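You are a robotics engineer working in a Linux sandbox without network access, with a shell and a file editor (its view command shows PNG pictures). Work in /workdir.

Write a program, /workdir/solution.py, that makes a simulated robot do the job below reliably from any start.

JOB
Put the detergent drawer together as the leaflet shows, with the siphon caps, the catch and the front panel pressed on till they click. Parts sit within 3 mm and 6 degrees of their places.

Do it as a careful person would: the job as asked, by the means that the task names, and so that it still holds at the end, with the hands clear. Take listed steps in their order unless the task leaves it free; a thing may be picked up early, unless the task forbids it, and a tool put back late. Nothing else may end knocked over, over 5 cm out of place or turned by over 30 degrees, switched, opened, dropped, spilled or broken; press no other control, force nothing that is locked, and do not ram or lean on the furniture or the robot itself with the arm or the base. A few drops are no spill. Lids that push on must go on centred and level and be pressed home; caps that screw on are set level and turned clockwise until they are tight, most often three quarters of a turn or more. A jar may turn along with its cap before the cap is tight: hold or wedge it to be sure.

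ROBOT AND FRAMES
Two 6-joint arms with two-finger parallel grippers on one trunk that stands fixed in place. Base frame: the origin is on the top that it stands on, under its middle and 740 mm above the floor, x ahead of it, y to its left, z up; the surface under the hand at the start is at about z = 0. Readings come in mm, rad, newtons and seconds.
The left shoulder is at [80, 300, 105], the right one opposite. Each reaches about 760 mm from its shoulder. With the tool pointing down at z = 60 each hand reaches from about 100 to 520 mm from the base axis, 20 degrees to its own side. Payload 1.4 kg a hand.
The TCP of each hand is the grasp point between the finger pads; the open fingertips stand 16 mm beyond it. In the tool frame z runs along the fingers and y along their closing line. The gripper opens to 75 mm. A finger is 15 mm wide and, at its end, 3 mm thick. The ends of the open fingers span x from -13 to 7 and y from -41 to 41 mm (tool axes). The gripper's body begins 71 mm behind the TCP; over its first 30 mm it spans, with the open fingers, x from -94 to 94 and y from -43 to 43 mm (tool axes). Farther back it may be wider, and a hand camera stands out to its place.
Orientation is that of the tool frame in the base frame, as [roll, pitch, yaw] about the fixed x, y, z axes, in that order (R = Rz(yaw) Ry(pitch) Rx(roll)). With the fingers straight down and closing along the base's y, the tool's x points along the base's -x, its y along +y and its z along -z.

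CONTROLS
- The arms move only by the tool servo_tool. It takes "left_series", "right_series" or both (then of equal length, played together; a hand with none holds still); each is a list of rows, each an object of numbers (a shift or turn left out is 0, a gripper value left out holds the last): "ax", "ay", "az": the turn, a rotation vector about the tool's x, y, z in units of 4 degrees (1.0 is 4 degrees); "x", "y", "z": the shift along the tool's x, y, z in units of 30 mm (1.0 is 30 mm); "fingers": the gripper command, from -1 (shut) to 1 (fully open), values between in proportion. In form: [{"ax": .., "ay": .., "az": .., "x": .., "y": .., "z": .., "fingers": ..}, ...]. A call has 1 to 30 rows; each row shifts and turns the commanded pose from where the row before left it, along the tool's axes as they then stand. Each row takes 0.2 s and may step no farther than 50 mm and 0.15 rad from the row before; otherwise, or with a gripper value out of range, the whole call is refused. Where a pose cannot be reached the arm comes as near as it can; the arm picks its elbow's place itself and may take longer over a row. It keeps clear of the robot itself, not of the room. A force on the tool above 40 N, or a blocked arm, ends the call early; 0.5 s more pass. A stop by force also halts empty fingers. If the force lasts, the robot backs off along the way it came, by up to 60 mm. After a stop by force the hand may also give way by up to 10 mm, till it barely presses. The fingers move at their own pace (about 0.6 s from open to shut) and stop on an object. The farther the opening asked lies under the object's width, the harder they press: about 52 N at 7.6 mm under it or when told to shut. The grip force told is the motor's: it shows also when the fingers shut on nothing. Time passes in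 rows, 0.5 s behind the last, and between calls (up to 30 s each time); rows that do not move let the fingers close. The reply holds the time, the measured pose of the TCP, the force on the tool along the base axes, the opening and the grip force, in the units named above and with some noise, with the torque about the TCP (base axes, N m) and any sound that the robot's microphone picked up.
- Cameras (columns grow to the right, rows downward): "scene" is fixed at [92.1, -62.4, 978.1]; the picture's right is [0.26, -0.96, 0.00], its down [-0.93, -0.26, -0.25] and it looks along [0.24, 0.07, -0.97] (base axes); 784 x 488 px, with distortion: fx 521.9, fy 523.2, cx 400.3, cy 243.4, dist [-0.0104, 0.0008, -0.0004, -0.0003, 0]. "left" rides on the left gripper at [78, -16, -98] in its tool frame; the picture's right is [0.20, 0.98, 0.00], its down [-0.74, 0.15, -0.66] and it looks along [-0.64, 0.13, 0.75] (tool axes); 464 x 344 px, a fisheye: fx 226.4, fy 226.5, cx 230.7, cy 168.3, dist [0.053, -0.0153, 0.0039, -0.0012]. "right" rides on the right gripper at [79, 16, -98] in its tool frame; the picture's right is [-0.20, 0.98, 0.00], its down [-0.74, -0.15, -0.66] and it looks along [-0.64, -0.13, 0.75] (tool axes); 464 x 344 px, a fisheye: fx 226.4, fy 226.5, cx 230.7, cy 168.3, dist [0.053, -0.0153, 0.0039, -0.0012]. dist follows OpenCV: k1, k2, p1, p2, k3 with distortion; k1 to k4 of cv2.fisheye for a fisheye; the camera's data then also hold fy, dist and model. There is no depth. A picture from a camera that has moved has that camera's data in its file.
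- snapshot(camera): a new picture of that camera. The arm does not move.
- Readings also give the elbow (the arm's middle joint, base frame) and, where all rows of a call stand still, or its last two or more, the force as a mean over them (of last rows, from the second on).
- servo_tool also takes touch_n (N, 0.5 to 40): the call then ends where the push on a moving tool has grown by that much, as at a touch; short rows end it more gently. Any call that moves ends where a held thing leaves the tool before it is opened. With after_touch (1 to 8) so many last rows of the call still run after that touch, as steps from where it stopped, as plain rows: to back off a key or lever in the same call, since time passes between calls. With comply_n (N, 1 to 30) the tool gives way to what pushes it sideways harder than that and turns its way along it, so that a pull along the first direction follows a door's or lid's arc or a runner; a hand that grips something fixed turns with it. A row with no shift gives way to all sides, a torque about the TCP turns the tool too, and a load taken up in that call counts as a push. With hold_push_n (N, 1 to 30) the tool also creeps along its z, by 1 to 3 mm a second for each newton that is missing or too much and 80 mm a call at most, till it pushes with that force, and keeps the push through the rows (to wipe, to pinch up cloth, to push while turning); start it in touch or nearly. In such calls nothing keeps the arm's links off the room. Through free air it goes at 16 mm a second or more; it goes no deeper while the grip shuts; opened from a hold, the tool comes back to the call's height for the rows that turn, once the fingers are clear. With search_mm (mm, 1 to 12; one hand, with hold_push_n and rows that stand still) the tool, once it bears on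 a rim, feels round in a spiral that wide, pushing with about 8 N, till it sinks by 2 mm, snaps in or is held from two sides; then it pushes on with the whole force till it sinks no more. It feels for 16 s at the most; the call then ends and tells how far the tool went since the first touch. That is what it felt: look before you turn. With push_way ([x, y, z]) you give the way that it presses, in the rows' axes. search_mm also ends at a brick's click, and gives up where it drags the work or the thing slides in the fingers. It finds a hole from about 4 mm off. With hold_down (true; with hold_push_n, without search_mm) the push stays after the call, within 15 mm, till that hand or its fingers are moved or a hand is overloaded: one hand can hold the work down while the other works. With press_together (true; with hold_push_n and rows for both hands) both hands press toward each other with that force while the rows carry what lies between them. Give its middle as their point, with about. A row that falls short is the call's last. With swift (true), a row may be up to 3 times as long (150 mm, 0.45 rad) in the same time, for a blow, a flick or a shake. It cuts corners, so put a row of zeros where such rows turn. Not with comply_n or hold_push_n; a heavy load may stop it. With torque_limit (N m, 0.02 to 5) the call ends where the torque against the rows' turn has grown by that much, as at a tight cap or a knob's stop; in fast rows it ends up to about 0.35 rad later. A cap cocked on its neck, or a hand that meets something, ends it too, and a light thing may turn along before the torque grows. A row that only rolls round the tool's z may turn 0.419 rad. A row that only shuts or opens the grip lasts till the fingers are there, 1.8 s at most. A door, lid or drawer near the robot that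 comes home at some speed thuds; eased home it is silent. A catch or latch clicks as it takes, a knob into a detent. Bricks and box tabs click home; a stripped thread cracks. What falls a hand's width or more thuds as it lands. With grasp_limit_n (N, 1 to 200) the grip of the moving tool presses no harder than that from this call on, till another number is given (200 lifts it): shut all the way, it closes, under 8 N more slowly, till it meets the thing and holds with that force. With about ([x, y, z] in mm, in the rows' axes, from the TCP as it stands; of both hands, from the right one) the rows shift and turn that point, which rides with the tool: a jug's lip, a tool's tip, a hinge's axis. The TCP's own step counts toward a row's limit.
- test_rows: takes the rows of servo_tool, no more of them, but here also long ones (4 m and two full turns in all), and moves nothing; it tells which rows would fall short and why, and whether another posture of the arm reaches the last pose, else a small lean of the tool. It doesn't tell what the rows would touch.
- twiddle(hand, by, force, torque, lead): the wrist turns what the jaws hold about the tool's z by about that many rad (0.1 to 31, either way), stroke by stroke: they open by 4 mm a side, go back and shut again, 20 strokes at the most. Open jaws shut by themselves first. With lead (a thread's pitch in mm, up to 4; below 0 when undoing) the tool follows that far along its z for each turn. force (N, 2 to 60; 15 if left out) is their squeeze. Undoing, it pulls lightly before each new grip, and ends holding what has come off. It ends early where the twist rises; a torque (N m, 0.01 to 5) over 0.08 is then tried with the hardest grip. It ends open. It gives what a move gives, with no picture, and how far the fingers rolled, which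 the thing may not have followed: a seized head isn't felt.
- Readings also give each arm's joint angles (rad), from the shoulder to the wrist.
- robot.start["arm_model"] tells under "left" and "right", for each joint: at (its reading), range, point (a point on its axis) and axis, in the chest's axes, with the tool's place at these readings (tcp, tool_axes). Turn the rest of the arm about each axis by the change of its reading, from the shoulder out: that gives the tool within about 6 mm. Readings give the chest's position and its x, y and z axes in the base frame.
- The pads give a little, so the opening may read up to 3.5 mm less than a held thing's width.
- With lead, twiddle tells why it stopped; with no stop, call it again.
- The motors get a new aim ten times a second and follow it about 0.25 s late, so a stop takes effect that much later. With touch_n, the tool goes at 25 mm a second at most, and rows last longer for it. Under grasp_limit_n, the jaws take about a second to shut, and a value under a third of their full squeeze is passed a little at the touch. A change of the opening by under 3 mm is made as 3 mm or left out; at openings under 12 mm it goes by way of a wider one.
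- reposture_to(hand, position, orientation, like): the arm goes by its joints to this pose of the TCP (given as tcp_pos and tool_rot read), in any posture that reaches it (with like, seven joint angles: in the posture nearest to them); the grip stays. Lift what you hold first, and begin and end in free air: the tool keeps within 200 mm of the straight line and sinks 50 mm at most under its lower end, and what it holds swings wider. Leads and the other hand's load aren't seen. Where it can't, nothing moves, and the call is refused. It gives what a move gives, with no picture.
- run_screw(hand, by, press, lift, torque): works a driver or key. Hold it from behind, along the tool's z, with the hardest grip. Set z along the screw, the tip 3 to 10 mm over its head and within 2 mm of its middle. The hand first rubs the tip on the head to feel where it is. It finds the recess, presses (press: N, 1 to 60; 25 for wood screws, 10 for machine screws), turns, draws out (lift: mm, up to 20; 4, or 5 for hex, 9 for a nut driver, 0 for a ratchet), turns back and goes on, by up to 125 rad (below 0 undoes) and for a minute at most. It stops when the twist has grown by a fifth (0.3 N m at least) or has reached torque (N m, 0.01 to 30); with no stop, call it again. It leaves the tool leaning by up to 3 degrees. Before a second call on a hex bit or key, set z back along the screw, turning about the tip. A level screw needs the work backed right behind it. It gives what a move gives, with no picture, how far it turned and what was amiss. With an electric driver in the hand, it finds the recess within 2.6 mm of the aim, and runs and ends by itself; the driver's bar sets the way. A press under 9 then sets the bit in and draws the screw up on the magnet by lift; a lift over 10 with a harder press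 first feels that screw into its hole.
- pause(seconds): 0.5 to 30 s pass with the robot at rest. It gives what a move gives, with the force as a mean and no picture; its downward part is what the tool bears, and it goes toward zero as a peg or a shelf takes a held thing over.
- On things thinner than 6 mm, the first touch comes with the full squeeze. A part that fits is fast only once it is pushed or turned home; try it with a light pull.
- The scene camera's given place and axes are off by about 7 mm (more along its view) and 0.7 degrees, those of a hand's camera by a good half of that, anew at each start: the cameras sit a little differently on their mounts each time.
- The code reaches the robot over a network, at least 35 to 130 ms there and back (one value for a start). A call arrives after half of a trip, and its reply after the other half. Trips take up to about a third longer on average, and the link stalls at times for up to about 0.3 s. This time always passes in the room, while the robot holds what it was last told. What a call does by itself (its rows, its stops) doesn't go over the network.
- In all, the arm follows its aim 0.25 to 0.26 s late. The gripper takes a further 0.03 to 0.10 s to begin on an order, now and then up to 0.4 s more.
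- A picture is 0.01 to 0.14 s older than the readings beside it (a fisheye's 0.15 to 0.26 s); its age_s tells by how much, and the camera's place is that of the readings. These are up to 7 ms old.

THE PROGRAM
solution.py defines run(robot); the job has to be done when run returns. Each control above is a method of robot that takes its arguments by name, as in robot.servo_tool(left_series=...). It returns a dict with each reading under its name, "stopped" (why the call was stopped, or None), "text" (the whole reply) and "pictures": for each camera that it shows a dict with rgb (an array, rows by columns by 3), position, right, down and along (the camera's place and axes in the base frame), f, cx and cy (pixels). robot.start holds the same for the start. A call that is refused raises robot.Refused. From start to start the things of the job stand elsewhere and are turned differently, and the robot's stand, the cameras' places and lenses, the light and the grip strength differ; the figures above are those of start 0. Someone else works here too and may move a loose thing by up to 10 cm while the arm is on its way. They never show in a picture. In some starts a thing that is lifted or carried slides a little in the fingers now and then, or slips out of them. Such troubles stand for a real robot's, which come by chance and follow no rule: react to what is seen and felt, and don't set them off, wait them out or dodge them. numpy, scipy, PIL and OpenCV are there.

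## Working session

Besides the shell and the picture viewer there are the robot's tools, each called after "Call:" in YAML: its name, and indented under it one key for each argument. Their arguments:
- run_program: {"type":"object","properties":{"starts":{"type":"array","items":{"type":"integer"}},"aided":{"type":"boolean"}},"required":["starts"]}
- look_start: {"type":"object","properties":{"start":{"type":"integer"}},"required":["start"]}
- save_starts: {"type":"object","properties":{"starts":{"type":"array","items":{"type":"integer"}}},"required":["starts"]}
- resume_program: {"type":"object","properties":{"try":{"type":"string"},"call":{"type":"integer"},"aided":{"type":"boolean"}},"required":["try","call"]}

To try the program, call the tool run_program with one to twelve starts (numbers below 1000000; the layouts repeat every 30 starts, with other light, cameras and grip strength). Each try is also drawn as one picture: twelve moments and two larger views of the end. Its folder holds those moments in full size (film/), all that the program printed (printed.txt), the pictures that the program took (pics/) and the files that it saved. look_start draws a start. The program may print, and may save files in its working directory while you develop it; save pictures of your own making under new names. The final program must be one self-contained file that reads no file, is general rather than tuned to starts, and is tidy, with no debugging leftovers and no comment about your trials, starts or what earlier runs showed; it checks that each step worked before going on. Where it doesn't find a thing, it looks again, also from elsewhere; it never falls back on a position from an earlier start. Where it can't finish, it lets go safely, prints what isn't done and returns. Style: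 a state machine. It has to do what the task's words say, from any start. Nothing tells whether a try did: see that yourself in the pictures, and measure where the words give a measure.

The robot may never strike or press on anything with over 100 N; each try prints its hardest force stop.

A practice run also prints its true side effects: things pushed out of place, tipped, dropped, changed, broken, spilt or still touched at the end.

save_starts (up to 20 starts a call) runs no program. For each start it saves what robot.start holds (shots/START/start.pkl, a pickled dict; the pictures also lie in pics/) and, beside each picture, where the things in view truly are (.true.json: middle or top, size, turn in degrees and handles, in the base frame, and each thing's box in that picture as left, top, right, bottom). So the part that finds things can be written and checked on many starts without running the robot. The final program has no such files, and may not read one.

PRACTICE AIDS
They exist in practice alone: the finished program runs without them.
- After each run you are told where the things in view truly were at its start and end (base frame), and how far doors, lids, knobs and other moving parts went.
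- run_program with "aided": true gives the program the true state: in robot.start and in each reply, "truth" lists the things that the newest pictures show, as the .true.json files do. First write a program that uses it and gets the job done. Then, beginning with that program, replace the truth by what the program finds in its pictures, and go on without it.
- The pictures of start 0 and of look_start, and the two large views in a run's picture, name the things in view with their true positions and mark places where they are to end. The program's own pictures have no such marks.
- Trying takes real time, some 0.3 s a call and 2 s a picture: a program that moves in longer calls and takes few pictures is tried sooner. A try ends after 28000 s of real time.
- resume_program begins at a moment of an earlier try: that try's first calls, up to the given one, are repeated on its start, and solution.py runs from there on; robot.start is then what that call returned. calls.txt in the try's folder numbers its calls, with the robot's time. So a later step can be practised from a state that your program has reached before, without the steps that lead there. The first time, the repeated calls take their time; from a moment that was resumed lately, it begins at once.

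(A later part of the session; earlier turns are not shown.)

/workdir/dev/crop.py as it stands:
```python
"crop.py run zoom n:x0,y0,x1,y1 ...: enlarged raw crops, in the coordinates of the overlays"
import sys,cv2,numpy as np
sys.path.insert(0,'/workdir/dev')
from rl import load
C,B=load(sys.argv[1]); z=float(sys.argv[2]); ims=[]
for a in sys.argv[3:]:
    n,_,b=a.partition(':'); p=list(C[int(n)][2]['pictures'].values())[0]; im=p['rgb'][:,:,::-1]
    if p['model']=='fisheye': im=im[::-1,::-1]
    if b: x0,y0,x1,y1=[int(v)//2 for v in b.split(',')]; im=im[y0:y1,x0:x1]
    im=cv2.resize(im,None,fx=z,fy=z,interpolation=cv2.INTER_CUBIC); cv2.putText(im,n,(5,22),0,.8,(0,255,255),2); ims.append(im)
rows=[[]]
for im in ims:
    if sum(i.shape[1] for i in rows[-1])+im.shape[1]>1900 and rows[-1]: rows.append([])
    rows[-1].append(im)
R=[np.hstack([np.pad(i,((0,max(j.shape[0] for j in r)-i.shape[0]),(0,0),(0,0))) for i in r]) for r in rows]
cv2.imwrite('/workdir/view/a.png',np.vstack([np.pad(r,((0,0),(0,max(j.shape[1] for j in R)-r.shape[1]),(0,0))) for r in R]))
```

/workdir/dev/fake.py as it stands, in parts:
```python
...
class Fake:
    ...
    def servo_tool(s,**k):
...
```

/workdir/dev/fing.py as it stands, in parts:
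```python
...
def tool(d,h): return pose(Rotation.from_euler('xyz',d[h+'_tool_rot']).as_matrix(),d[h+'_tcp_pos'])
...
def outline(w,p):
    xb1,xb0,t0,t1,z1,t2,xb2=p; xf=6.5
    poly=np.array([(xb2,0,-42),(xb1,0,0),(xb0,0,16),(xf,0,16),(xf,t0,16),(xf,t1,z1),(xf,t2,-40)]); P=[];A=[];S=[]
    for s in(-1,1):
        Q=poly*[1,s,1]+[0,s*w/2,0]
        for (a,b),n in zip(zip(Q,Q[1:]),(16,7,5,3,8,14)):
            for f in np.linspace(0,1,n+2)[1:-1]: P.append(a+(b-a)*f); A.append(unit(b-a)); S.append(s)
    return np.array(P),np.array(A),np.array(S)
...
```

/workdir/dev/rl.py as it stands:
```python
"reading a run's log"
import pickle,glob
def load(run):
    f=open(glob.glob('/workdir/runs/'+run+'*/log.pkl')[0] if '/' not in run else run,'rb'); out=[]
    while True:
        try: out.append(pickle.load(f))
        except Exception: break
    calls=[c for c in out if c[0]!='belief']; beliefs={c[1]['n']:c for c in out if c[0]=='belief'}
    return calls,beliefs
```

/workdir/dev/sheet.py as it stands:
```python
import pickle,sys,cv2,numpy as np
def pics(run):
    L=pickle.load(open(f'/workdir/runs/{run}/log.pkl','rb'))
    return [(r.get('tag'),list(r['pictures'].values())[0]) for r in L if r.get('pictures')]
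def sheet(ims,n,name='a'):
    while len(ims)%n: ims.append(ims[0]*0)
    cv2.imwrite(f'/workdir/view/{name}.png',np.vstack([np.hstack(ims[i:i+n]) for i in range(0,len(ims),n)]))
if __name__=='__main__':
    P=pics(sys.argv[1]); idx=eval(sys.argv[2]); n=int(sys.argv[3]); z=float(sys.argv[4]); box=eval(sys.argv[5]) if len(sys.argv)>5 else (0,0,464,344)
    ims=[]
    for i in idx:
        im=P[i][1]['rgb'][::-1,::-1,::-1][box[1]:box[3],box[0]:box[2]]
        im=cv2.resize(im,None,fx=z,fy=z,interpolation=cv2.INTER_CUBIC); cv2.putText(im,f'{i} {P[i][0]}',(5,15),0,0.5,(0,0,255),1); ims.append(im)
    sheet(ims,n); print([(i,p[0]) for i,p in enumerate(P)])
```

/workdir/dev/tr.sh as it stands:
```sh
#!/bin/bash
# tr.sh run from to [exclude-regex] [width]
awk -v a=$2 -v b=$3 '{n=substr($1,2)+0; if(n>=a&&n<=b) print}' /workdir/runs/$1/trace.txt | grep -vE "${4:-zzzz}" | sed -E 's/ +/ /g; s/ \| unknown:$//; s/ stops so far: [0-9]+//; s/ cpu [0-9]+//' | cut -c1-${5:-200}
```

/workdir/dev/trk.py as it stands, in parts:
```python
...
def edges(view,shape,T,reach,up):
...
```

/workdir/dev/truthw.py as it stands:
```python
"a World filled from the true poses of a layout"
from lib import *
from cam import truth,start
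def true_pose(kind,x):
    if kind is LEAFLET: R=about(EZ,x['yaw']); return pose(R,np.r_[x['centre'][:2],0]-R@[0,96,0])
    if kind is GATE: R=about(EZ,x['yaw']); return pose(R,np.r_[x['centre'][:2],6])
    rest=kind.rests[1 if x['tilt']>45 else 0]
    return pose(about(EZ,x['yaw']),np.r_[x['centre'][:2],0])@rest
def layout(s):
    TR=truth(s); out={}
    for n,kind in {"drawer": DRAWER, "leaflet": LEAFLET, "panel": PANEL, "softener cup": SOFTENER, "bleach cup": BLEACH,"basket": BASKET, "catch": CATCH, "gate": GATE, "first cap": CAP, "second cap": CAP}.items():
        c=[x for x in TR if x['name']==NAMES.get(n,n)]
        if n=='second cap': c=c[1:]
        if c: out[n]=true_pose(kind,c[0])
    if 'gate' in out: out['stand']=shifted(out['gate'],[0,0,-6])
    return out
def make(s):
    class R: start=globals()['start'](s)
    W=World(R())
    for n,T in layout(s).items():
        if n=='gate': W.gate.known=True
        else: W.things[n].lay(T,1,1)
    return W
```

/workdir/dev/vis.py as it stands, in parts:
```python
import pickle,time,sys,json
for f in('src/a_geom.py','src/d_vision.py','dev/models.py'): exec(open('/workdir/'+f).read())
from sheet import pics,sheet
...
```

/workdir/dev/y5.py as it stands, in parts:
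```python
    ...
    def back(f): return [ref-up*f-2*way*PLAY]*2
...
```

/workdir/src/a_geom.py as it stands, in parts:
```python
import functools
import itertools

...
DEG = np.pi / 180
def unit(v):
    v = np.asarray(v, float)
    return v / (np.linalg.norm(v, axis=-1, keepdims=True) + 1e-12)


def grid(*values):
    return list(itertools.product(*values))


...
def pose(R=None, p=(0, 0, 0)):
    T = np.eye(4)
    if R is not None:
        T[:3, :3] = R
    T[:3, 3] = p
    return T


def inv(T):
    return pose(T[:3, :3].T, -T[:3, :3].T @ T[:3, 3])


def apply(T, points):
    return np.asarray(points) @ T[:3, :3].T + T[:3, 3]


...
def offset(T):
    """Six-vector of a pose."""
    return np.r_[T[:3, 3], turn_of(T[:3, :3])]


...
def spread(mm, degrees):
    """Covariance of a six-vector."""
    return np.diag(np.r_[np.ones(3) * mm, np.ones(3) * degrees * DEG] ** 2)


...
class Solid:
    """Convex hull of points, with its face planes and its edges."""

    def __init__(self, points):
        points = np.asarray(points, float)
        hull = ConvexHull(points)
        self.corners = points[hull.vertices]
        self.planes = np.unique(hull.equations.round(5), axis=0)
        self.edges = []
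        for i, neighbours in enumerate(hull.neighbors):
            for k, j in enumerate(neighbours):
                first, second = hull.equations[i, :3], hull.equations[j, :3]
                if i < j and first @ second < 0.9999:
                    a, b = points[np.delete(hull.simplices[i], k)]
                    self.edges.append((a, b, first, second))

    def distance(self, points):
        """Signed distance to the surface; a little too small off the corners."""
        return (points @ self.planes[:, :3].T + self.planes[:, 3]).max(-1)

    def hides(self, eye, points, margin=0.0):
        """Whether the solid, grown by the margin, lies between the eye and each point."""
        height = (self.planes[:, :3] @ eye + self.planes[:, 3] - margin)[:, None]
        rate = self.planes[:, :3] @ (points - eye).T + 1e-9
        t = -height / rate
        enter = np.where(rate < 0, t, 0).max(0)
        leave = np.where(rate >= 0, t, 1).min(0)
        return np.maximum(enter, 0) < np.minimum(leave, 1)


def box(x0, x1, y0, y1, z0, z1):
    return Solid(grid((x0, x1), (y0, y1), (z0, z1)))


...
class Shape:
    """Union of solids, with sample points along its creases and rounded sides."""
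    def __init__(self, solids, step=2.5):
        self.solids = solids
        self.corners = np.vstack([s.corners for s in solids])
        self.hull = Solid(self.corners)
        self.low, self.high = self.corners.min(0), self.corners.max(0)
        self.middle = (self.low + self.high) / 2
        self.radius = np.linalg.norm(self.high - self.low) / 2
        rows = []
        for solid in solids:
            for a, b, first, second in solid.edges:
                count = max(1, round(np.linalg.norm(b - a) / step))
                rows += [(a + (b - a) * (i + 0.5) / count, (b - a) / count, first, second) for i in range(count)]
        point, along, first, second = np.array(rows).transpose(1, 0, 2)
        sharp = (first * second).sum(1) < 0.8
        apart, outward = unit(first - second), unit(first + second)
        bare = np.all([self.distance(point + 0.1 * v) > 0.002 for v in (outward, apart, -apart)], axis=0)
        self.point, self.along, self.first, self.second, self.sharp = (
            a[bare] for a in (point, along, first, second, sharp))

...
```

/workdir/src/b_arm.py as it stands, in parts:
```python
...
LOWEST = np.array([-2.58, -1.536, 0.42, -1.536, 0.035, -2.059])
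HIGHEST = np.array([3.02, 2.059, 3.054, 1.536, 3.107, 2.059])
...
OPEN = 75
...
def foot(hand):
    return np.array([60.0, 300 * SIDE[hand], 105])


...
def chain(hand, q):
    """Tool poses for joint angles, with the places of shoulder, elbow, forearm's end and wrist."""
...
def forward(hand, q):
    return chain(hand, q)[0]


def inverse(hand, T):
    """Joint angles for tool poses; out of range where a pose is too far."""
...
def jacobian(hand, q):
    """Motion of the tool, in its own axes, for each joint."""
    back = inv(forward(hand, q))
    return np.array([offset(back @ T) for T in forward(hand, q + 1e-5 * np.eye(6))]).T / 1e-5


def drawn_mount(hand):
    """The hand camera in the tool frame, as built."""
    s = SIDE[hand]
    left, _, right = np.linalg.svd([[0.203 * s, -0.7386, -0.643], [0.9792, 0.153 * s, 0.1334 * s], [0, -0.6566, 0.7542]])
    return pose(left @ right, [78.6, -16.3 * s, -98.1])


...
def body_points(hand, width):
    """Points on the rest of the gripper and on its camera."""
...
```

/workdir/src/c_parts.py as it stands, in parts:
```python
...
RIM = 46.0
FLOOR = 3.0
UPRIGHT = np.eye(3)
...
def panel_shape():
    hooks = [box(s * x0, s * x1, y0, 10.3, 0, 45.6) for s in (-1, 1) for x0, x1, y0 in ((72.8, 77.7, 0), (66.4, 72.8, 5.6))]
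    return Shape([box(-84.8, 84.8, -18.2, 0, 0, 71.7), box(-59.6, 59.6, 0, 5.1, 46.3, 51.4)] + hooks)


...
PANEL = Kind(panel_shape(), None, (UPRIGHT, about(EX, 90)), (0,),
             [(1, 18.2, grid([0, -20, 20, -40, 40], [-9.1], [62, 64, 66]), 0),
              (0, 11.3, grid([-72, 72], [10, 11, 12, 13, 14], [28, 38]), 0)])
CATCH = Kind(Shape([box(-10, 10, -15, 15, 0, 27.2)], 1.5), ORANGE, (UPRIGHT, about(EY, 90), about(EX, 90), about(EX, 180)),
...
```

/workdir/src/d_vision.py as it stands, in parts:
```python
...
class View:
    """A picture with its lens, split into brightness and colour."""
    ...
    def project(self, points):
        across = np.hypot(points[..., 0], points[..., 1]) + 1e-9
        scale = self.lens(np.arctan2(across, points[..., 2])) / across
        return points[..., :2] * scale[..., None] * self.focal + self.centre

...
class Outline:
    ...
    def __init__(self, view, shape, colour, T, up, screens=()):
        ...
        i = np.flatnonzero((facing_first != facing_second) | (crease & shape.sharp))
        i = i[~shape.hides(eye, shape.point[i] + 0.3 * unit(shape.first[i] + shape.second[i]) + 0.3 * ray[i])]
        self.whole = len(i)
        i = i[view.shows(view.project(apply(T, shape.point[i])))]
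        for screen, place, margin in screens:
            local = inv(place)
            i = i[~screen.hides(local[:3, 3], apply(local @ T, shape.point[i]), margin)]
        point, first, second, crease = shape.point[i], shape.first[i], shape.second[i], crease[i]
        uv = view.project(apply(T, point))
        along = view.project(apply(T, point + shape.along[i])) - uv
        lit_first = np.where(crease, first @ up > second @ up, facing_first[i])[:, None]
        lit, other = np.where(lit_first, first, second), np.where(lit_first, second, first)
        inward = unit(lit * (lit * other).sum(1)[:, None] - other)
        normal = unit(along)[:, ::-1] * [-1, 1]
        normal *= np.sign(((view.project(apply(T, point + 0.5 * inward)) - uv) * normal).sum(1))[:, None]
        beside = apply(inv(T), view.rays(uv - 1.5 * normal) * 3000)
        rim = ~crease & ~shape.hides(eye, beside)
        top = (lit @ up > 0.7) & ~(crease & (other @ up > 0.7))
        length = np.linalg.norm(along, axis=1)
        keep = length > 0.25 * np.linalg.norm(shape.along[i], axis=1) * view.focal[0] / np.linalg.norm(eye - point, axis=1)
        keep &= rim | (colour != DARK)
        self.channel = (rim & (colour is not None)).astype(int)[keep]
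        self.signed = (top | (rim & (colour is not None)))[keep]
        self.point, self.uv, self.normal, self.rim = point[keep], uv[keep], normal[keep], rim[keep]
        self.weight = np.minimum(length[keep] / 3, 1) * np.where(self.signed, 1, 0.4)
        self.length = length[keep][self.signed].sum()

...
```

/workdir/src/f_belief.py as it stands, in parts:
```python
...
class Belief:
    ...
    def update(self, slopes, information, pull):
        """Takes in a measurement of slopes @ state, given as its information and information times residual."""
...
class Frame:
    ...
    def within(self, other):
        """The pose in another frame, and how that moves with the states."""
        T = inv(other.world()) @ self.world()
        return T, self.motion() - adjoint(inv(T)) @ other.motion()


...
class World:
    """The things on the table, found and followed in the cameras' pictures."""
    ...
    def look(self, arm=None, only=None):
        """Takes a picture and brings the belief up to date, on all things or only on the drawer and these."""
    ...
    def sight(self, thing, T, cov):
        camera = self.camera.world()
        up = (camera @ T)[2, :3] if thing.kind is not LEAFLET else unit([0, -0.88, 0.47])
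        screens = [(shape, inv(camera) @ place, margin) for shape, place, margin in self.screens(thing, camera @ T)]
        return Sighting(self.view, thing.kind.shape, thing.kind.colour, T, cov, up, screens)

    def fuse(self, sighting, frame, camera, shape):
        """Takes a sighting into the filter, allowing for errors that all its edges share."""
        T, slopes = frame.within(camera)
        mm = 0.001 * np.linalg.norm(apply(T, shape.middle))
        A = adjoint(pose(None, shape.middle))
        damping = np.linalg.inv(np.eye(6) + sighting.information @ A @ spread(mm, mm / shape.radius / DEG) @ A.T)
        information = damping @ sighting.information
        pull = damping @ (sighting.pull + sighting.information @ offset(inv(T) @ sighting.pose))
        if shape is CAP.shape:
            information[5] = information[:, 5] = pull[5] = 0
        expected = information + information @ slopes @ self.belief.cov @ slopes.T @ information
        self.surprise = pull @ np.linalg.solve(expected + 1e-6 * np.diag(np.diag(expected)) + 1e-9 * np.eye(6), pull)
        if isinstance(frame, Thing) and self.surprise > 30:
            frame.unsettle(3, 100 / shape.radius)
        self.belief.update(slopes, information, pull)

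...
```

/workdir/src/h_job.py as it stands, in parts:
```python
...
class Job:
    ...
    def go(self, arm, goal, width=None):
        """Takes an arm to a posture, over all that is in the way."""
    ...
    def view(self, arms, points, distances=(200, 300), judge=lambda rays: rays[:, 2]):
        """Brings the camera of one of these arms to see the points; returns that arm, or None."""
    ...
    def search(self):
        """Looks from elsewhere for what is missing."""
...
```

View /workdir/view/a.png

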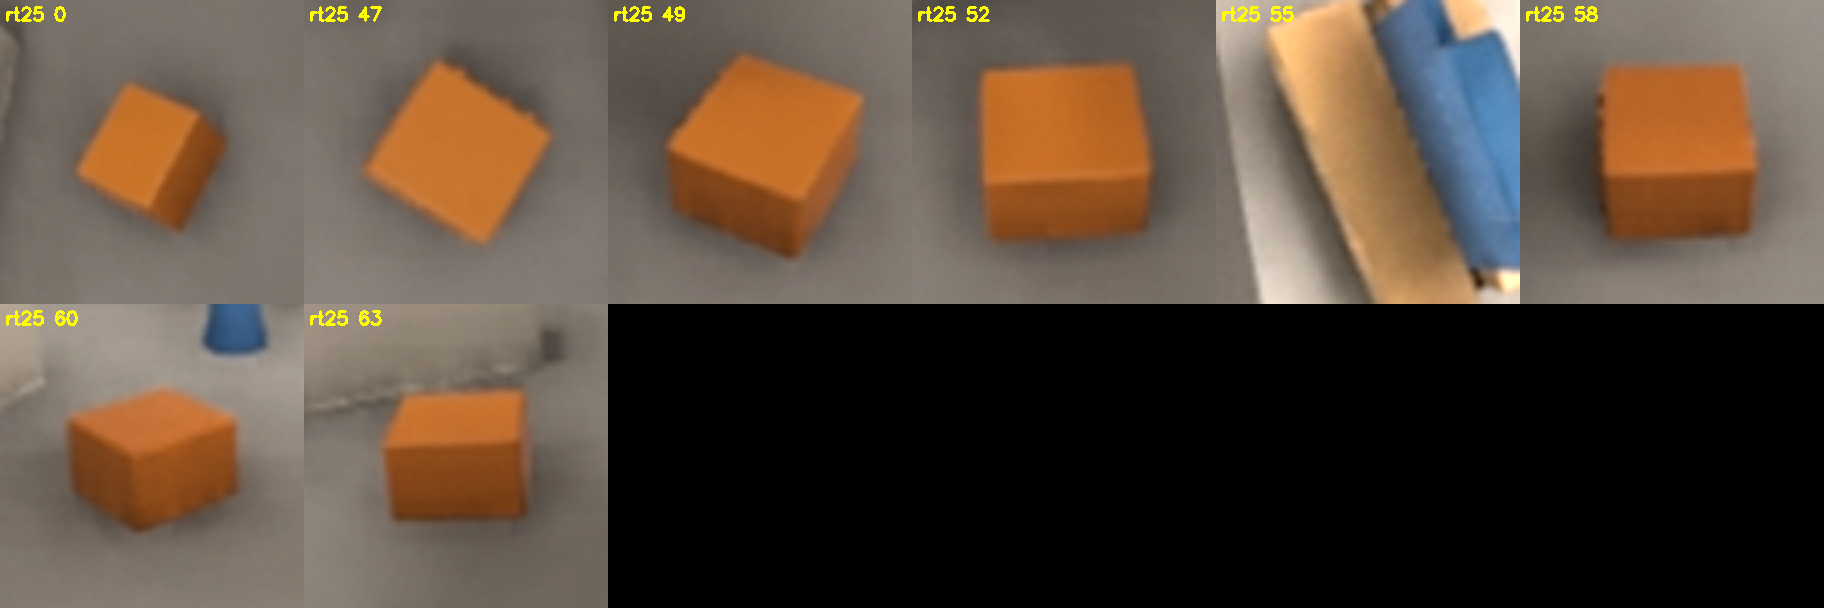

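```bash
cd /workdir; dev/tr.sh 012_start1 232 246 "vs truth" 170; dev/tr.sh 012_start0 178 190 "vs truth|look" 170;  dev/tr.sh 012_start0 455 474 "vs truth|look" 190
```

```text
[232 337s] servo r 9 rows [459.2, -29.9, 87.7] F [9.8, 5.0, 3.1] w 19.0 53.2 
[233 337s] look right drawer:0.90/43%/x1 catch:0.68/65%/x7
[234 337s] look left drawer:0.63/62%/x5 catch:0.61/65%/x7
[234 337s] off 0.78 [ 0.16 -0.73 -0.36] [-0.12 0.09 0.1 ] sd [0.19 0.18 0.2 0.19 0.21 0.3 ] lead [-1. -6. -3. -3. 2. 1.] inhand [ 0.12 0.06 -1.09 1.54 -1.03 0.94]
[234 337s] insert catch
[235 340s] servo r 8 rows [459.4, -29.9, 78.1] F [9.5, 6.2, 2.9] w 19.0 52.8 
[235 340s] sink 10.1 went 9.3 vs seat [-0.76 -0.54 9.86 -0.07 0.09 0.09]
[236 342s] servo r 5 rows [459.8, -30.0, 73.1] F [8.4, 4.6, 4.5] w 19.0 52.9 
[236 342s] sink 11.9 went 4.8 vs seat [-0.69 -1.32 5.08 -0.55 -0.16 0.09]
[236 342s] press catch
[237 343s] servo r 4 rows [458.7, -30.2, 71.0] F [6.7, 3.6, 9.4] w 19.0 53.3 
[238 344s] servo r 4 rows [458.0, -30.5, 68.3] F [3.7, 0.6, 15.3] w 19.0 53.1 heard: snap
[239 346s] servo r 4 rows [456.9, -30.9, 65.4] F [2.6, 1.8, 21.4] w 19.0 53.0 
[240 347s] servo r 4 rows [456.0, -31.3, 63.5] F [1.9, 0.4, 26.8] w 19.0 52.9 
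[241 349s] servo r 4 rows [455.4, -31.9, 58.0] F [4.7, 3.0, 31.2] w 19.0 52.7 
[242 350s] servo r 5 rows [459.4, -30.6, 71.4] F [-4.9, -3.4, -3.1] w 19.0 53.1 
[242 350s] release catch
[243 350s] look right drawer:0.89/42%/x1 catch:0.75/33%/x4
[244 352s] servo r 2 rows [459.5, -30.5, 71.7] F [2.2, 1.1, 0.1] w 40.2 0.0 
[245 354s] servo r 6 rows [459.7, -30.1, 111.2] F [-9.9, -7.8, -5.3] w 40.2 0.1 
[246 354s] look right drawer:0.90/43%/x6 catch:0.94/77%/x3
[246 354s] check catch
[179 258s] off 0.64 [ 0.2 -0.45 -1.3 ] [-0.19 0.07 -0.01] sd [0.17 0.15 0.18 0.13 0.14 0.17] lead [-2. -9. -4. 10. -3. -4.] inhand [ 2.17 -0.04 -1.6 0.8 0.04 1.66]
[179 258s] insert catch
[180 260s] servo r 8 rows [377.9, 33.7, 78.9] F [7.0, 6.5, 3.0] w 19.2 52.1
[180 260s] sink 9.2 went 6.1 vs seat [-0.04 -0.62 12.06 -0.11 0.15 -0.08]
[181 262s] servo r 6 rows [377.7, 33.7, 71.3] F [6.5, 6.3, 5.1] w 19.2 51.8
[181 262s] sink 14.1 went 7.5 vs seat [ 0.13 -0.72 4.57 -0.54 -0.07 -0.04]
[181 262s] press catch
[182 263s] servo r 4 rows [377.2, 32.8, 69.8] F [4.5, 4.4, 11.3] w 19.2 51.8
[183 265s] servo r 4 rows [376.9, 32.8, 68.3] F [-1.5, -2.0, 15.6] w 19.2 52.0
[184 266s] servo r 4 rows [376.5, 32.1, 66.5] F [-1.8, -1.4, 21.2] w 19.2 51.5 heard: snap
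[185 268s] servo r 4 rows [375.4, 30.3, 60.0] F [-0.9, -1.1, 25.1] w 19.2 52.3
[186 269s] servo r 4 rows [375.5, 29.9, 59.2] F [1.2, 1.1, 31.2] w 19.2 52.1
[187 270s] servo r 4 rows [377.7, 33.1, 69.9] F [2.2, 2.8, 1.2] w 19.2 52.2
[187 270s] release catch
[189 272s] servo r 2 rows [377.9, 32.8, 69.9] F [4.5, 4.4, 2.0] w 40.0 0.0
[190 273s] servo r 6 rows [379.3, 34.3, 105.8] F [-7.9, -9.0, -4.4] w 40.0 0.1
[455 666s] servo l 3 rows [370.5, 110.4, 196.0] F [-4.0, 2.0, -4.6] w 0.0 40.3
[456 667s] servo r 2 rows [315.6, 12.8, 73.3] F [2.8, 0.1, 2.2] w 28.0 0.4
[457 669s] servo r 6 rows [311.6, 9.0, 103.2] F [-0.3, 0.5, -3.4] w 28.0 0.0
[457 669s] search first cap
[458 672s] servo r 8 rows [318.3, -60.1, 179.4] F [-1.4, 0.3, -2.8] w 0.0 40.0
[460 673s] repos r 0 rows [317.6, -60.3, 178.9] F [-2.1, -0.7, -2.5] w 0.0 40.3
[461 677s] servo r 16 rows [269.0, -441.9, 389.1] F [-0.6, 0.5, -4.4] w 0.0 40.5
[462 677s] plan first cap
[462 677s] plan first cap right w 16 pad [ 0. 0. 64.] +15 +15 [320. 14. 34.] final
[462 677s] reach first cap
[463 683s] servo l 23 rows [266.1, 443.3, 402.2] F [0.4, -1.0, -4.9] w 0.0 39.8
[464 688s] servo r 18 rows [316.2, 10.9, 105.7] F [0.7, 0.4, 1.9] w 74.4 0.1
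[465 688s] grip first cap
[466 690s] servo r 4 rows [319.4, 9.0, 96.5] F [1.3, 1.1, 2.4] w 36.0 0.1
[467 692s] servo r 9 rows [317.8, 11.2, 90.3] F [0.5, -0.7, 2.4] w 36.0 0.1
[468 692s] off 2.63 [ 2.17 0.07 -4.04] [-0.31 0.36 -0.33] sd [ 0.72 0.55 0.37 5.25 0.28 19.63] lead [ -2. -11. 2. -1. -0. 3.] inhand 
[469 695s] servo r 10 rows [315.0, 10.0, 93.2] F [1.1, -1.2, 2.8] w 36.0 0.0
[470 695s] off 2.14 [-0.53 -1.73 -1.92] [ 0. 0.05 -0.39] sd [ 0.59 0.51 0.35 5.31 0.22 19.78] lead [ -0. -4. -13. 9. 1. 0.] inhand 
[471 698s] servo r 10 rows [316.2, 11.1, 96.3] F [1.5, -0.7, 2.5] w 36.0 0.1
[472 698s] off 0.94 [ 0.73 -0.48 0.59] [-0.14 0.22 -0.1 ] sd [ 0.36 0.44 0.32 5.35 0.23 19.93] lead [ 3. -8. -3. -2. 2. 4.] inhand 
[473 700s] servo r 6 rows [315.1, 12.1, 76.1] F [1.2, 0.2, 2.5] w 36.0 0.0
[473 700s] sink 20.7 went 20.0 vs seat 
```

```bash
cd /workdir; cp -r src /workdir/dev/src_v1; python3 - <<'E'
import re
def sub(f,a,b,n=1):
    s=open(f).read(); assert s.count(a)>=1,(f,a); open(f,'w').write(s.replace(a,b) if n==0 else s.replace(a,b,n))
A='src/a_geom.py'
sub(A,'''    """Convex hull of points, with its face planes and its edges."""

    def __init__(self, points):
        points = np.asarray(points, float)
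''','''    """Convex hull of points, with its face planes and its edges, which may be rounded off by a radius."""

    def __init__(self, points, rounding=0.0):
        points, self.rounding = np.asarray(points, float), rounding
''')
sub(A,'''def box(x0, x1, y0, y1, z0, z1):
    return Solid(grid((x0, x1), (y0, y1), (z0, z1)))''','''def box(x0, x1, y0, y1, z0, z1, rounding=0.0):
    return Solid(grid((x0, x1), (y0, y1), (z0, z1)), rounding)''')
sub(A,'''        rows = []
        for solid in solids:''','''        rows, rounding = [], []
        for solid in solids:''')
sub(A,'''for i in range(count)]
''','''for i in range(count)]
                rounding += [solid.rounding] * count
''')
sub(A,'''        self.point, self.along, self.first, self.second, self.sharp = (
            a[bare] for a in (point, along, first, second, sharp))''','''        self.point, self.along, self.first, self.second, self.sharp, self.rounding = (
            a[bare] for a in (point, along, first, second, sharp, np.array(rounding)))''')
D='src/d_vision.py'
sub(D,'''        uv = view.project(apply(T, point))
        along =''','''        grazing = unit(np.cross(shape.along[i], ray[i]))
        outward = np.where(crease[:, None], unit(first + second), grazing * np.sign((grazing * (first + second)).sum(1))[:, None])
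        point = point + shape.rounding[i, None] * (outward - first - second)
        soft = crease & (shape.rounding[i] > 1)
        uv = view.project(apply(T, point))
        along =''')
sub(D,'''np.where(self.signed, 1, 0.4)''','''np.where(self.signed, 1, 0.4) * np.where(soft[keep], 0.25, 1)''')
C='src/c_parts.py'
sub(C,'FLOOR = 3.0','FLOOR = 4.0')
sub(C,'box(-84.8, 84.8, -18.2, 0, 0, 71.7)','box(-85, 85, -18.2, 0, 0, 72, 2)')
E
cat dev/a2.py | head -30; cat dev/q1.py
```

```text
from lib import *
from rl import load
def aims(C,h):
    "per call: aims of all rows, reading after"
    rd=lambda r: pose(Rotation.from_euler('xyz',r[h+'_tool_rot']).as_matrix(),r[h+'_tcp_pos'])
    T=rd(C[0][2]); out={}
    for i,(n,k,r) in enumerate(C[1:],1):
        if n=='reposture_to' and k['hand']==h: T=pose(Rotation.from_euler('xyz',k['orientation']).as_matrix(),k['position'])
        if n=='servo_tool' and h+'_series' in k:
            A=[]
            for row in k[h+'_series']:
                T=T@nudge(np.array([row.get(a,0) for a in('x','y','z','ax','ay','az')])*np.r_[[30]*3,[4*DEG]*3]); A.append(inverse(h,T))
            out[i]=(np.array(A),inverse(h,rd(r)),np.array(r[h+'_contact_force']),r['time_s'])
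            if r['stopped']: T=rd(r)
    return out
if __name__=='__main__':
    C,B=load(sys.argv[1]); h=sys.argv[2]; D=aims(C,h); last=None
    for i,(A,q,F,t) in D.items():
        if int(sys.argv[3])<=i<=int(sys.argv[4]):
            print(i,len(A),'q-aim',((q-A[-1])*1000).round().astype(int),'last step',((A[-1]-A[max(-len(A),-3)])*1000).round().astype(int),'moved',((q-last)*1000).round().astype(int),'F',F.round().astype(int))
        last=q
    print(q)
from truthw import *
STEPS=[('panel','drawer',(0,-121,0),46),('catch','drawer',(36.45,92.2,30),16),('gate','drawer',(-29.5,65.3,3),43),('basket','drawer',(-29.5,-76.5,3),43),('bleach cup','drawer',(36.5,26.7,3),43),('softener cup','drawer',(36.5,-61.5,3),43),('first cap','bleach cup',(0,0,3),55),('second cap','softener cup',(0,0,3),55)]
t=time.time()
for k in(PANEL,CATCH,GATE,BASKET,BLEACH,SOFTENER,CAP): print(len(grasps(k)[0]),end=' ')
print(round(time.time()-t,1))
rng=np.random.default_rng(0)
def tl(st): T=st.place@st.grasp; return '%+d'%round(np.degrees(np.arccos(-T[2,2]))*np.sign(T[2,0]+1e-9))
for s in eval(sys.argv[1]):
    W=make(s); line=f'{s}: '; t=time.time()
    for a in W.arms: a.q=PARKED+[-.6,0,0,0,0,0]
    for n,host,p,e in STEPS:
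        th=W.things[n]; H=W.things[host]
        if not th.known or not H.known: line+=n[:4]+'? '; continue
        line+=n[:4]+':'
        for i in range(4):
            pl=plan_move(W,th,H.world()@pose(None,p),e+12,rng,0)
            if pl is None: line+='NONE'; break
            a,b,d=pl; line+=f"{a.arm.hand[0]}{a.width}({tl(a)},{a.cost:.1f}>{tl(b)},{b.cost:.1f})"
            if d: break
            th.lay(b.place,1,1)
        th.put(H,pose(None,p),0); line+=' '
    print(line,round(time.time()-t),flush=True)
```

```bash
cd /workdir/dev; cat > rw.py <<'E'
"a World restored from a run's belief dump before picture n"
from lib import *
from rl import load
def restore(C,B,n,W=None):
    class R:
        start=C[0][2]
        def snapshot(s,camera): return C[s.n][2]
    if W is None: W=World(R())
    W.robot.n=n; _,k,d=B[n]; W.belief.cov=d['cov'].copy(); W.overhead.pose=d['overhead']; W.looks=d['looks']
    for a,(q,e,w,t,c) in zip(W.arms,d['arms']): a.q,a.errors,a.width,a.tool.pose,a.camera.pose=q,e.copy(),w,t,c
    par={**W.things,**{a.hand:a.tool for a in W.arms}}
    for name,(v,p) in d['things'].items(): vars(W.things[name]).update(v); W.things[name].parent=par.get(p)
    arm=next((a for a in W.arms if a.hand==k['arm']),None); only=k['only'] and [W.things[x] for x in k['only']]
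    return W,arm,only
def setview(W,C,n,arm):
    W.view=View(list(C[n][2]['pictures'].values())[0]); W.camera=arm.camera if arm else W.overhead
E
cat > pn1.py <<'E'
from rw import *
def shape(t,r,L=85,H=72):
    hooks = [box(s * x0, s * x1, y0, 10.3, 0, 45.6) for s in (-1, 1) for x0, x1, y0 in ((72.8, 77.7, 0), (66.4, 72.8, 5.6))]
    return Shape([box(-L, L, -t, 0, 0, H,r), box(-59.6, 59.6, 0, 5.1, 46.3, 51.4)] + hooks)
cases=[]
for run,ns in (('012_start1',[14,19,21,24,26,35,37,44,48,50,57,65,67,72,77,79,83,84]),('012_start23',[14,17,19,21,24,26,30,31,33,34]),('012_start0',[14,20])):
    C,B=load(run)
    for n in ns:
        if n not in B: continue
        W,arm,only=restore(C,B,n); W.look(arm,only); cases.append((run,n,W,W.things['panel']))
for t,r in ((18.2,0),(18,1),(18,2),(18,3),(19,2),(20,2),(20,3),(19,3)):
    PANEL.shape=shape(t,r); sc=[];rms=[]
    for run,n,W,p in cases:
        s=W.sight(p,p.within(W.camera)[0],spread(2,1.5)); 
        if s.length<40: sc.append(0); continue
        sc.append(np.average(s.match,weights=s.outline.weight))
    print(t,r,np.mean(sc).round(3),(np.array(sc)*100).round().astype(int))
E
python3 pn1.py
```

```text
18.2 0 0.576 [76 69 64 61 59 76 83 79 71  0  0 44 65 62 25 45 47 70 64 64 55 30 30 41 56 83 51 86 85 85]
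18 1 0.583 [79 77 72 69 69 79 84 82 73  0  0 44 60 60 22 45 47 69 51 59 53 24 30 56 55 81 54 83 86 86]
18 2 0.592 [79 83 78 74 78 80 84 85 77  0  0 45 70 65 19 41 46 68 63 64 26 18 25 53 58 82 59 83 86 89]
18 3 0.584 [78 82 79 73 78 78 82 84 78  0  0 45 68 65 22 39 43 66 60 63 24 18 28 50 58 79 58 80 85 88]
19 2 0.615 [79 81 75 72 76 79 84 85 77  0  0 46 66 70 22 48 49 71 59 64 68 32 27 53 58 86 55 87 86 89]
20 2 0.605 [78 78 72 67 74 78 84 85 77  0  0 45 62 66 23 47 23 72 66 58 69 33 45 49 57 88 55 89 86 89]
20 3 0.605 [78 80 75 71 76 79 82 84 78  0  0 45 57 62 22 46 47 72 58 65 67 33 29 50 56 87 54 88 85 88]
19 3 0.607 [78 82 78 73 78 79 83 84 78  0  0 46 61 67 21 47 47 69 56 65 68 24 31 51 59 84 57 85 85 88]
```

```bash
cd /workdir; python3 dev/crop.py 012_start1 6 84:290,400,600,660 77:290,400,560,688 ; cp view/a.png view/b.png; python3 dev/crop.py 012_start23 4 14:200,250,700,688 21:200,250,700,688 31:200,250,700,688 34:200,250,700,688
```

```text
(no output)
```

View /workdir/view/b.png

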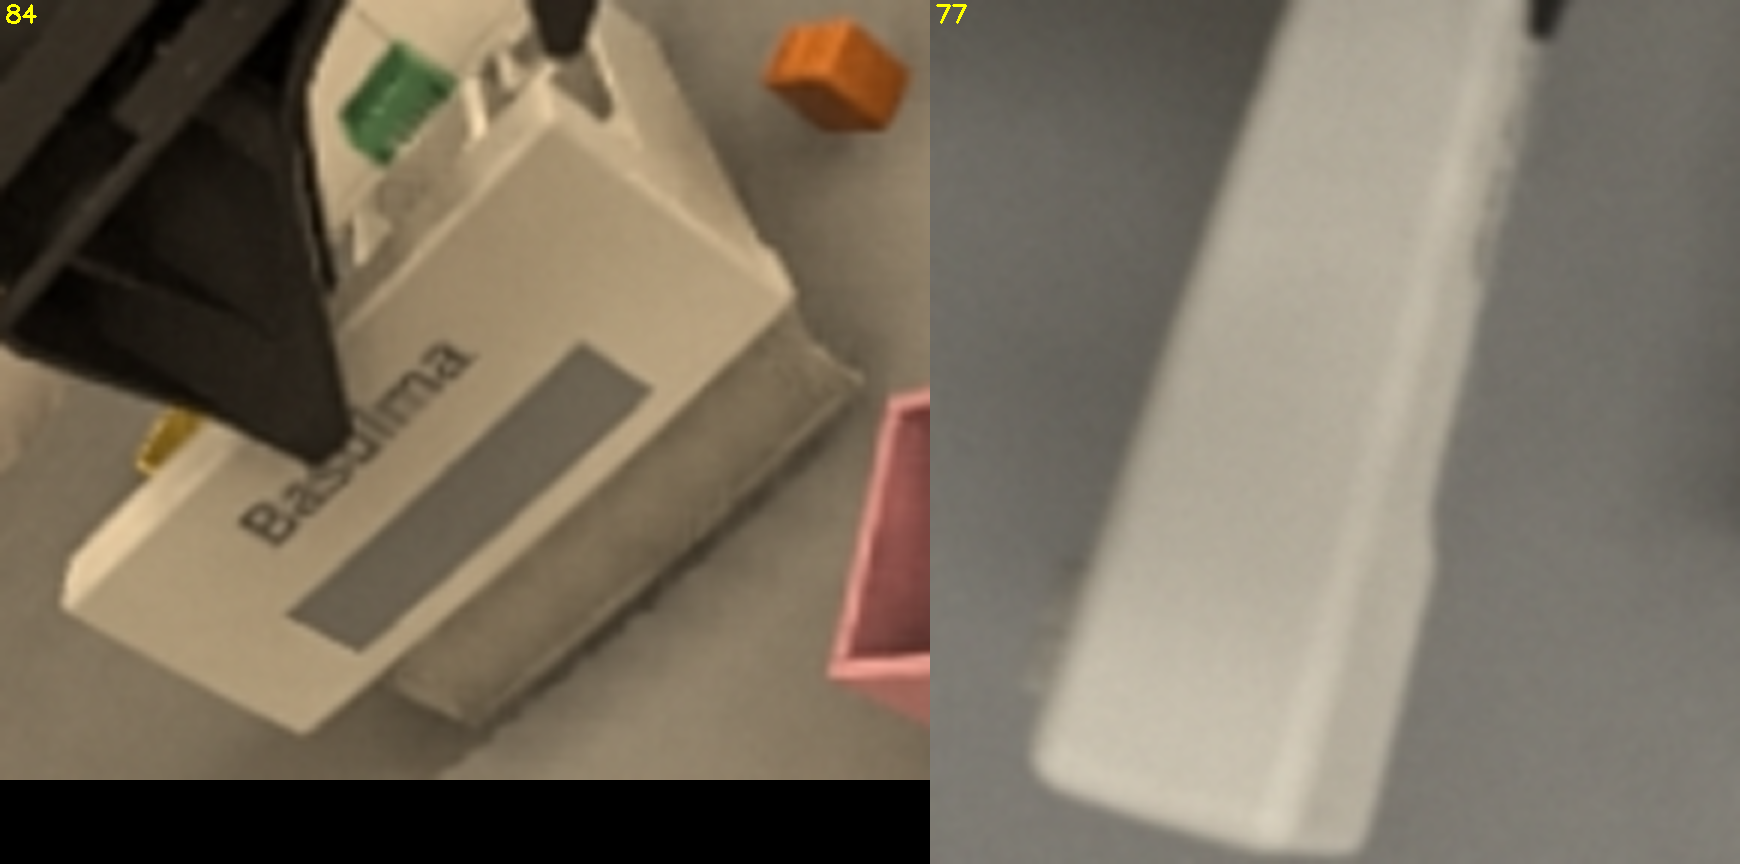

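```bash
cd /workdir/dev; python3 - <<'E'
s=open('pn1.py').read()
s=s[:s.index('for t,r in')].replace("def shape(t,r,L=85,H=72):","def shape(t,r,f,m,d,L=85,H=72):").replace("10.3, 0, 45.6","d, 0, 45.6").replace("] + hooks)","] + hooks+([box(-L+m,L-m,-f,-t+3,m,H-m)] if f else []))")
s+='''
for p_ in ((19,2,0,0,10.3),(19.4,2,0,0,10.3),(19.4,2,0,0,9.6),(19.4,1.5,0,0,10),(18,2,19,1,10.3),(18,2,19.6,1,10.3),(18,2,19.6,2,10.3),(18,2,19.6,0.3,10.3),(19,2,19.6,1,10),(19,2.5,19.6,2,10)):
    PANEL.shape=shape(*p_); sc=[];rms=[]
    for run,n,W,p in cases:
        s=W.sight(p,p.within(W.camera)[0],spread(2,1.5)); 
        if s.length<40: sc.append(0); continue
        sc.append(np.average(s.match,weights=s.outline.weight))
    print(p_,np.mean(sc).round(3),(np.array(sc)*100).round().astype(int))
'''
open('pn1.py','w').write(s)
E
python3 pn1.py
```

```text
(19, 2, 0, 0, 10.3) 0.615 [79 81 75 72 76 79 84 85 77  0  0 46 66 70 22 48 49 71 59 64 68 32 27 53 58 86 55 87 86 89]
(19.4, 2, 0, 0, 10.3) 0.61 [78 80 74 70 75 79 84 85 77  0  0 45 65 70 23 47 49 71 58 58 67 33 29 49 57 87 58 88 86 89]
(19.4, 2, 0, 0, 9.6) 0.623 [80 78 72 68 74 81 84 85 78  0  0 46 63 68 25 47 49 71 53 68 70 34 45 55 61 87 63 88 87 87]
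(19.4, 1.5, 0, 0, 10) 0.614 [79 77 70 67 74 79 85 84 77  0  0 40 67 71 21 46 49 71 56 70 68 33 41 50 57 86 58 89 87 86]
(18, 2, 19, 1, 10.3) 0.566 [79 83 78 74 78 80 84 85 77  0  0 45 57 34 27 27 25 70 60 61 56 28 32 45 48 79 31 80 86 89]
(18, 2, 19.6, 1, 10.3) 0.581 [79 83 78 74 78 80 84 85 77  0  0 45 47 48 28 26 29 67 63 63 57 33 42 47 50 76 52 78 86 89]
(18, 2, 19.6, 2, 10.3) 0.568 [79 83 78 74 78 80 84 85 77  0  0 45 48 46 26 25 28 72 64 64 30 33 38 46 45 75 51 76 86 89]
(18, 2, 19.6, 0.3, 10.3) 0.571 [78 78 73 68 72 79 84 85 77  0  0 37 46 40 27 25 28 70 63 63 57 33 42 46 52 81 49 83 86 89]
(19, 2, 19.6, 1, 10) 0.582 [80 81 75 71 77 80 85 86 78  0  0 46 48 38 28 28 30 72 63 59 60 34 35 47 55 81 53 83 87 86]
(19, 2.5, 19.6, 2, 10) 0.571 [80 82 77 73 78 80 84 86 78  0  0 46 53 39 28 26 29 73 61 59 57 35 36 46 53 77 28 77 86 86]
```

```bash
cd /workdir; python3 - <<'E'
def sub(f,a,b,n=1):
    s=open(f).read(); assert s.count(a)>=1,(f,a); open(f,'w').write(s.replace(a,b) if n==0 else s.replace(a,b,n))
C='src/c_parts.py'
sub(C,'y0, 10.3, 0, 45.6) for s in (-1, 1) for x0, x1, y0 in ((72.8, 77.7, 0), (66.4, 72.8, 5.6))]','y0, 9.4, 0, 45.6) for s in (-1, 1) for x0, x1, y0 in ((72.8, 77.7, 0), (66.4, 72.8, 5.2))]')
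sub(C,'box(-85, 85, -18.2, 0, 0, 72, 2), box(-59.6, 59.6, 0, 5.1,','box(-85, 85, -19.6, 0, 0, 72, 2), box(-59.6, 59.6, 0, 4.8,')
sub(C,'[(1, 18.2, grid([0, -20, 20, -40, 40], [-9.1], [62, 64, 66]), 0),\n              (0, 11.3, grid([-72, 72], [10, 11, 12, 13, 14], [28, 38]), 0)]','[(1, 19.6, grid([0, -20, 20, -40, 40], [-9.8], [62, 64, 66]), 0),\n              (0, 11.3, grid([-72, 72], [9.5, 10.5, 11.5, 12.5, 13.5], [28, 38]), 0)]')
F='src/f_belief.py'
sub(F,'''spread(mm, mm / shape.radius / DEG) @ A.T)''','''spread(mm, mm / shape.levers / DEG) @ A.T)''')
sub(F,'''        mm = 0.001 * np.linalg.norm(apply(T, shape.middle))''','''        mm = 0.001 * np.linalg.norm(apply(T, shape.middle)) * (1 + shape.rounding.max())''')
A='src/a_geom.py'
sub(A,'''        self.radius = np.linalg.norm(self.high - self.low) / 2
''','''        self.radius = np.linalg.norm(self.high - self.low) / 2
        self.levers = np.sqrt(self.radius ** 2 - (self.high - self.middle) ** 2)
''')
E
cat > src/e_motion.py <<'E'
# ---------------------------------------------------------------- moving an arm

SAG = np.array([-1.5, -2.5, 10, -2.5, -1.5, -1.5]) / 1000  # rad by which the joints rest off their aim
PLAY = np.array([7.5, 25.5, 19.5, 12.5, 12.5, 12.5]) / 1000  # rad that friction keeps them short of it
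RUN_UP = np.array([14, 16, 16, 14, 10, 12]) / 1000  # rad that take up the gears' slack
STIFFNESS = np.array([80, 80, 80, 10, 10, 10]) * 1000.0  # N mm per rad


class Halted(Exception):
    """A move ended early."""


def row_between(a, b):
    step = offset(inv(a) @ b) / np.r_[[30] * 3, [4 * DEG] * 3]
    return dict(zip(("x", "y", "z", "ax", "ay", "az"), step.tolist()))


def grip_row(width):
    return {"fingers": float(np.clip(width / 37.6 - 1, -1, 1))}


class Drive:
    """Moves an arm along joint paths, leading each joint by the play that its friction gives it."""

    def __init__(self, robot, hand):
        self.robot, self.hand = robot, hand
        self.clicked = False
        self.take(robot.start)
        self.aim, self.aim_known = self.q.copy(), True
        self.lead, self.way, self.gain = -SAG, np.zeros(6), 1

    def take(self, reply):
        self.reply = reply
        R = Rotation.from_euler("xyz", reply[self.hand + "_tool_rot"]).as_matrix()
        self.q = inverse(self.hand, pose(R, reply[self.hand + "_tcp_pos"]))
        self.width = reply[self.hand + "_gripper_width"]
        self.clicked |= bool(re.search("^heard:.*(snap|click)", reply["text"], re.MULTILINE))

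    def send(self, rows):
        for i in range(0, len(rows), 30):
            self.take(self.robot.servo_tool(**{self.hand + "_series": rows[i:i + 30]}))
            if self.reply["stopped"] or re.search("out of reach|would meet", self.reply["text"]):
                self.aim, self.aim_known, self.way = self.q - SAG, False, np.zeros(6)
                raise Halted(self.reply["stopped"] or "the arm fell short")

    def play(self, aims, width=None):
        """Takes the aim through these joint angles, each in a row of its own or in several."""
        rows = []
        for aim in np.clip(aims, LOWEST + 0.01, HIGHEST - 0.01):
            count, excess = 0, 2
            while excess > 1:
                count = max(count + 1, int(count * excess))
                poses = forward(self.hand, np.linspace(self.aim, aim, count + 1))
                steps = np.array([offset(inv(a) @ b) for a, b in zip(poses, poses[1:])])
                excess = max(np.linalg.norm(steps[:, :3], axis=1).max() / 45, np.linalg.norm(steps[:, 3:], axis=1).max() / 0.145)
            rows += [row_between(a, b) for a, b in zip(poses, poses[1:])]
            self.aim = aim
        if width is not None:
            rows[0].update(grip_row(width))
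        self.send(rows + [{}])

    def reset_aim(self):
        """In free air, makes the aim a known one again."""
        T = forward(self.hand, self.q - SAG)
        self.take(self.robot.reposture_to(hand=self.hand, position=T[:3, 3].tolist(), like=self.reply[self.hand + "_joint angles"],
                                          orientation=Rotation.from_matrix(T[:3, :3]).as_euler("xyz").tolist()))
        self.aim, self.aim_known, self.lead = inverse(self.hand, T), True, -SAG

    def follow(self, path, width=None):
        """Goes briskly through joint angles, taking up most of the play where a joint turns back."""
        aims, before = [], self.q
        for q in path:
            if np.abs(q - before).max() < 1e-9 and aims:
                continue
            way = np.where(np.abs(q - before) > 0.001, np.sign(q - before), self.way)
            if not aims and np.abs(q - before).max() < 0.05:
                aims.append(before + self.lead + way * PLAY * 0.8)
            self.lead = (self.lead + SAG) * np.exp(-np.linalg.norm(q - before) / 0.6) - SAG
            aims.append(q + self.lead + way * PLAY * 0.8)
            self.way, before = way, q
        self.gain = 0.8
        self.play(aims, width)

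    def approach(self, q, run_up):
        """Eases up to these angles over a run-up for each joint, and learns by how much the aim has to lead."""
        way = np.sign(run_up)
        self.play([q - run_up + self.lead - way * PLAY] * 2
                  + [q - share * run_up + self.lead + way * PLAY for share in (1, 0.6, 0.3, 0.1, 0)])
        self.lead = np.clip(self.lead + self.gain * (q - self.q), -SAG - 0.025, -SAG + 0.025)
        self.way, self.gain = way, max(self.gain / (1 + self.gain), 0.35)

    def glide(self, path):
        """Goes on slowly through joint angles, each joint one way, turning back only those that have far to go."""
        way = np.where(np.abs(path[-1] - self.q) > 0.005, np.sign(path[-1] - self.q), self.way)
        turning = [self.q + self.lead + way * PLAY * 0.8] * bool((way != self.way).any())
        self.way = way
        self.play(turning + list(path + self.lead + way * PLAY))

    def relax(self):
        """Stops pushing on anything."""
        self.way = np.zeros(6)
        self.play([(self.aim + self.q - SAG) / 2, self.q - SAG])

    def bending(self, point, force):
        """How far the aim has to lie ahead for this force, in the tool's axes, at this point of the tool."""
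        return jacobian(self.hand, self.q).T @ np.r_[force, np.cross(point, force)] / STIFFNESS

    def fingers(self, width):
        self.send([grip_row(width), {}])


E
sed -i 's/^import itertools$/import itertools\nimport re/' src/a_geom.py; cd dev; python3 - <<'E'
from lib import *
h='left'; q=np.array([-0.56,-0.154,2.32,1.484,1.182,0.447]); T,pl=chain(h,q); f=foot(h)
def seg(p,a,b):
    t=np.clip((p-a)@(b-a)/((b-a)@(b-a)),0,1); return np.linalg.norm(p-a-t[...,None]*(b-a),axis=-1)
body=apply(T,body_points(h,OPEN)); print(seg(body,f*[1,1,0],f).min(),seg(body,pl[0],pl[1]).min(),apply(T,drawn_mount(h)[:3,3]))
E
python3 q1.py '[4,13,16,28,29]'
```

```text
65.72229238707884 45.97822556838892 [167.37 262.9  232.  ]
526 1272 184 720 770 418 161 2.5
4: pane:r11(-45,2.9>+45,1.2)l20(+0,0.2>+0,0.4) catc:r30(-30,1.7>-30,0.9)l30(-45,1.7>+45,1.9) gate:r12(-30,0.9>-30,0.9) bask:l46(+30,0.4>+30,0.9) blea:l50(-15,0.5>-15,0.6) soft:r50(+15,0.2>+15,0.2) firs:r16(+26,0.7>-60,2.2) seco:r16(+15,0.5>+15,0.3)  3
13: pane:r11(-45,2.2>+45,1.0)r20(-30,1.1>-30,1.6) catc:r30(+0,0.5>+0,0.3)r30(+30,0.3>-60,2.4) gate:r12(-15,0.9>-15,0.5) bask:r50(-15,0.5>-15,0.9) blea:l50(-15,0.5>-15,0.6) soft:r50(-30,0.9>-30,0.9) firs:r18(+19,1.0>+19,0.2)l16(-41,1.3>+45,0.6) seco:r16(+30,0.6>+30,0.5)  5
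16: pane:l11(+15,0.2>+15,0.2)l11(+45,1.2>-45,1.5)l20(+15,0.2>+15,0.3) catc:r30(+0,0.4>+0,0.2)r30(+30,0.3>-60,2.4) gate:l12(-30,0.9>-30,1.3) bask:l46(+15,0.2>+15,0.2) blea:l60(+0,0.8>+0,0.5) soft:l50(-30,1.2>-30,0.9) firs:r16(-41,1.3>+45,0.9) seco:l16(+30,0.6>+30,0.3)  3
28: pane:l11(+45,2.1>-45,1.5)l20(+0,0.2>+0,0.4) catc:l30(-15,0.6>-15,1.3) gate:r12(-45,1.5>-45,1.5) bask:l46(+0,0.2>+0,0.4) blea:l50(-30,0.9>-30,0.9) soft:r3(-15,0.5>-15,0.9) firs:l16(+30,0.6>+30,0.3) seco:r16(-41,1.4>+45,0.6)  2
29: pane:r11(-45,2.2>+45,0.8)r20(-15,0.5>-15,0.5) catc:r20(-15,0.5>-15,0.9) gate:r12(-30,1.9>-30,0.9) bask:l50(+0,0.2>+0,1.0) blea:l60(-30,0.9>-30,0.9) soft:r50(+0,0.8>+0,0.7) firs:r16(+30,0.6>+30,0.3) seco:r16(+15,0.5>+15,0.3)  2
```

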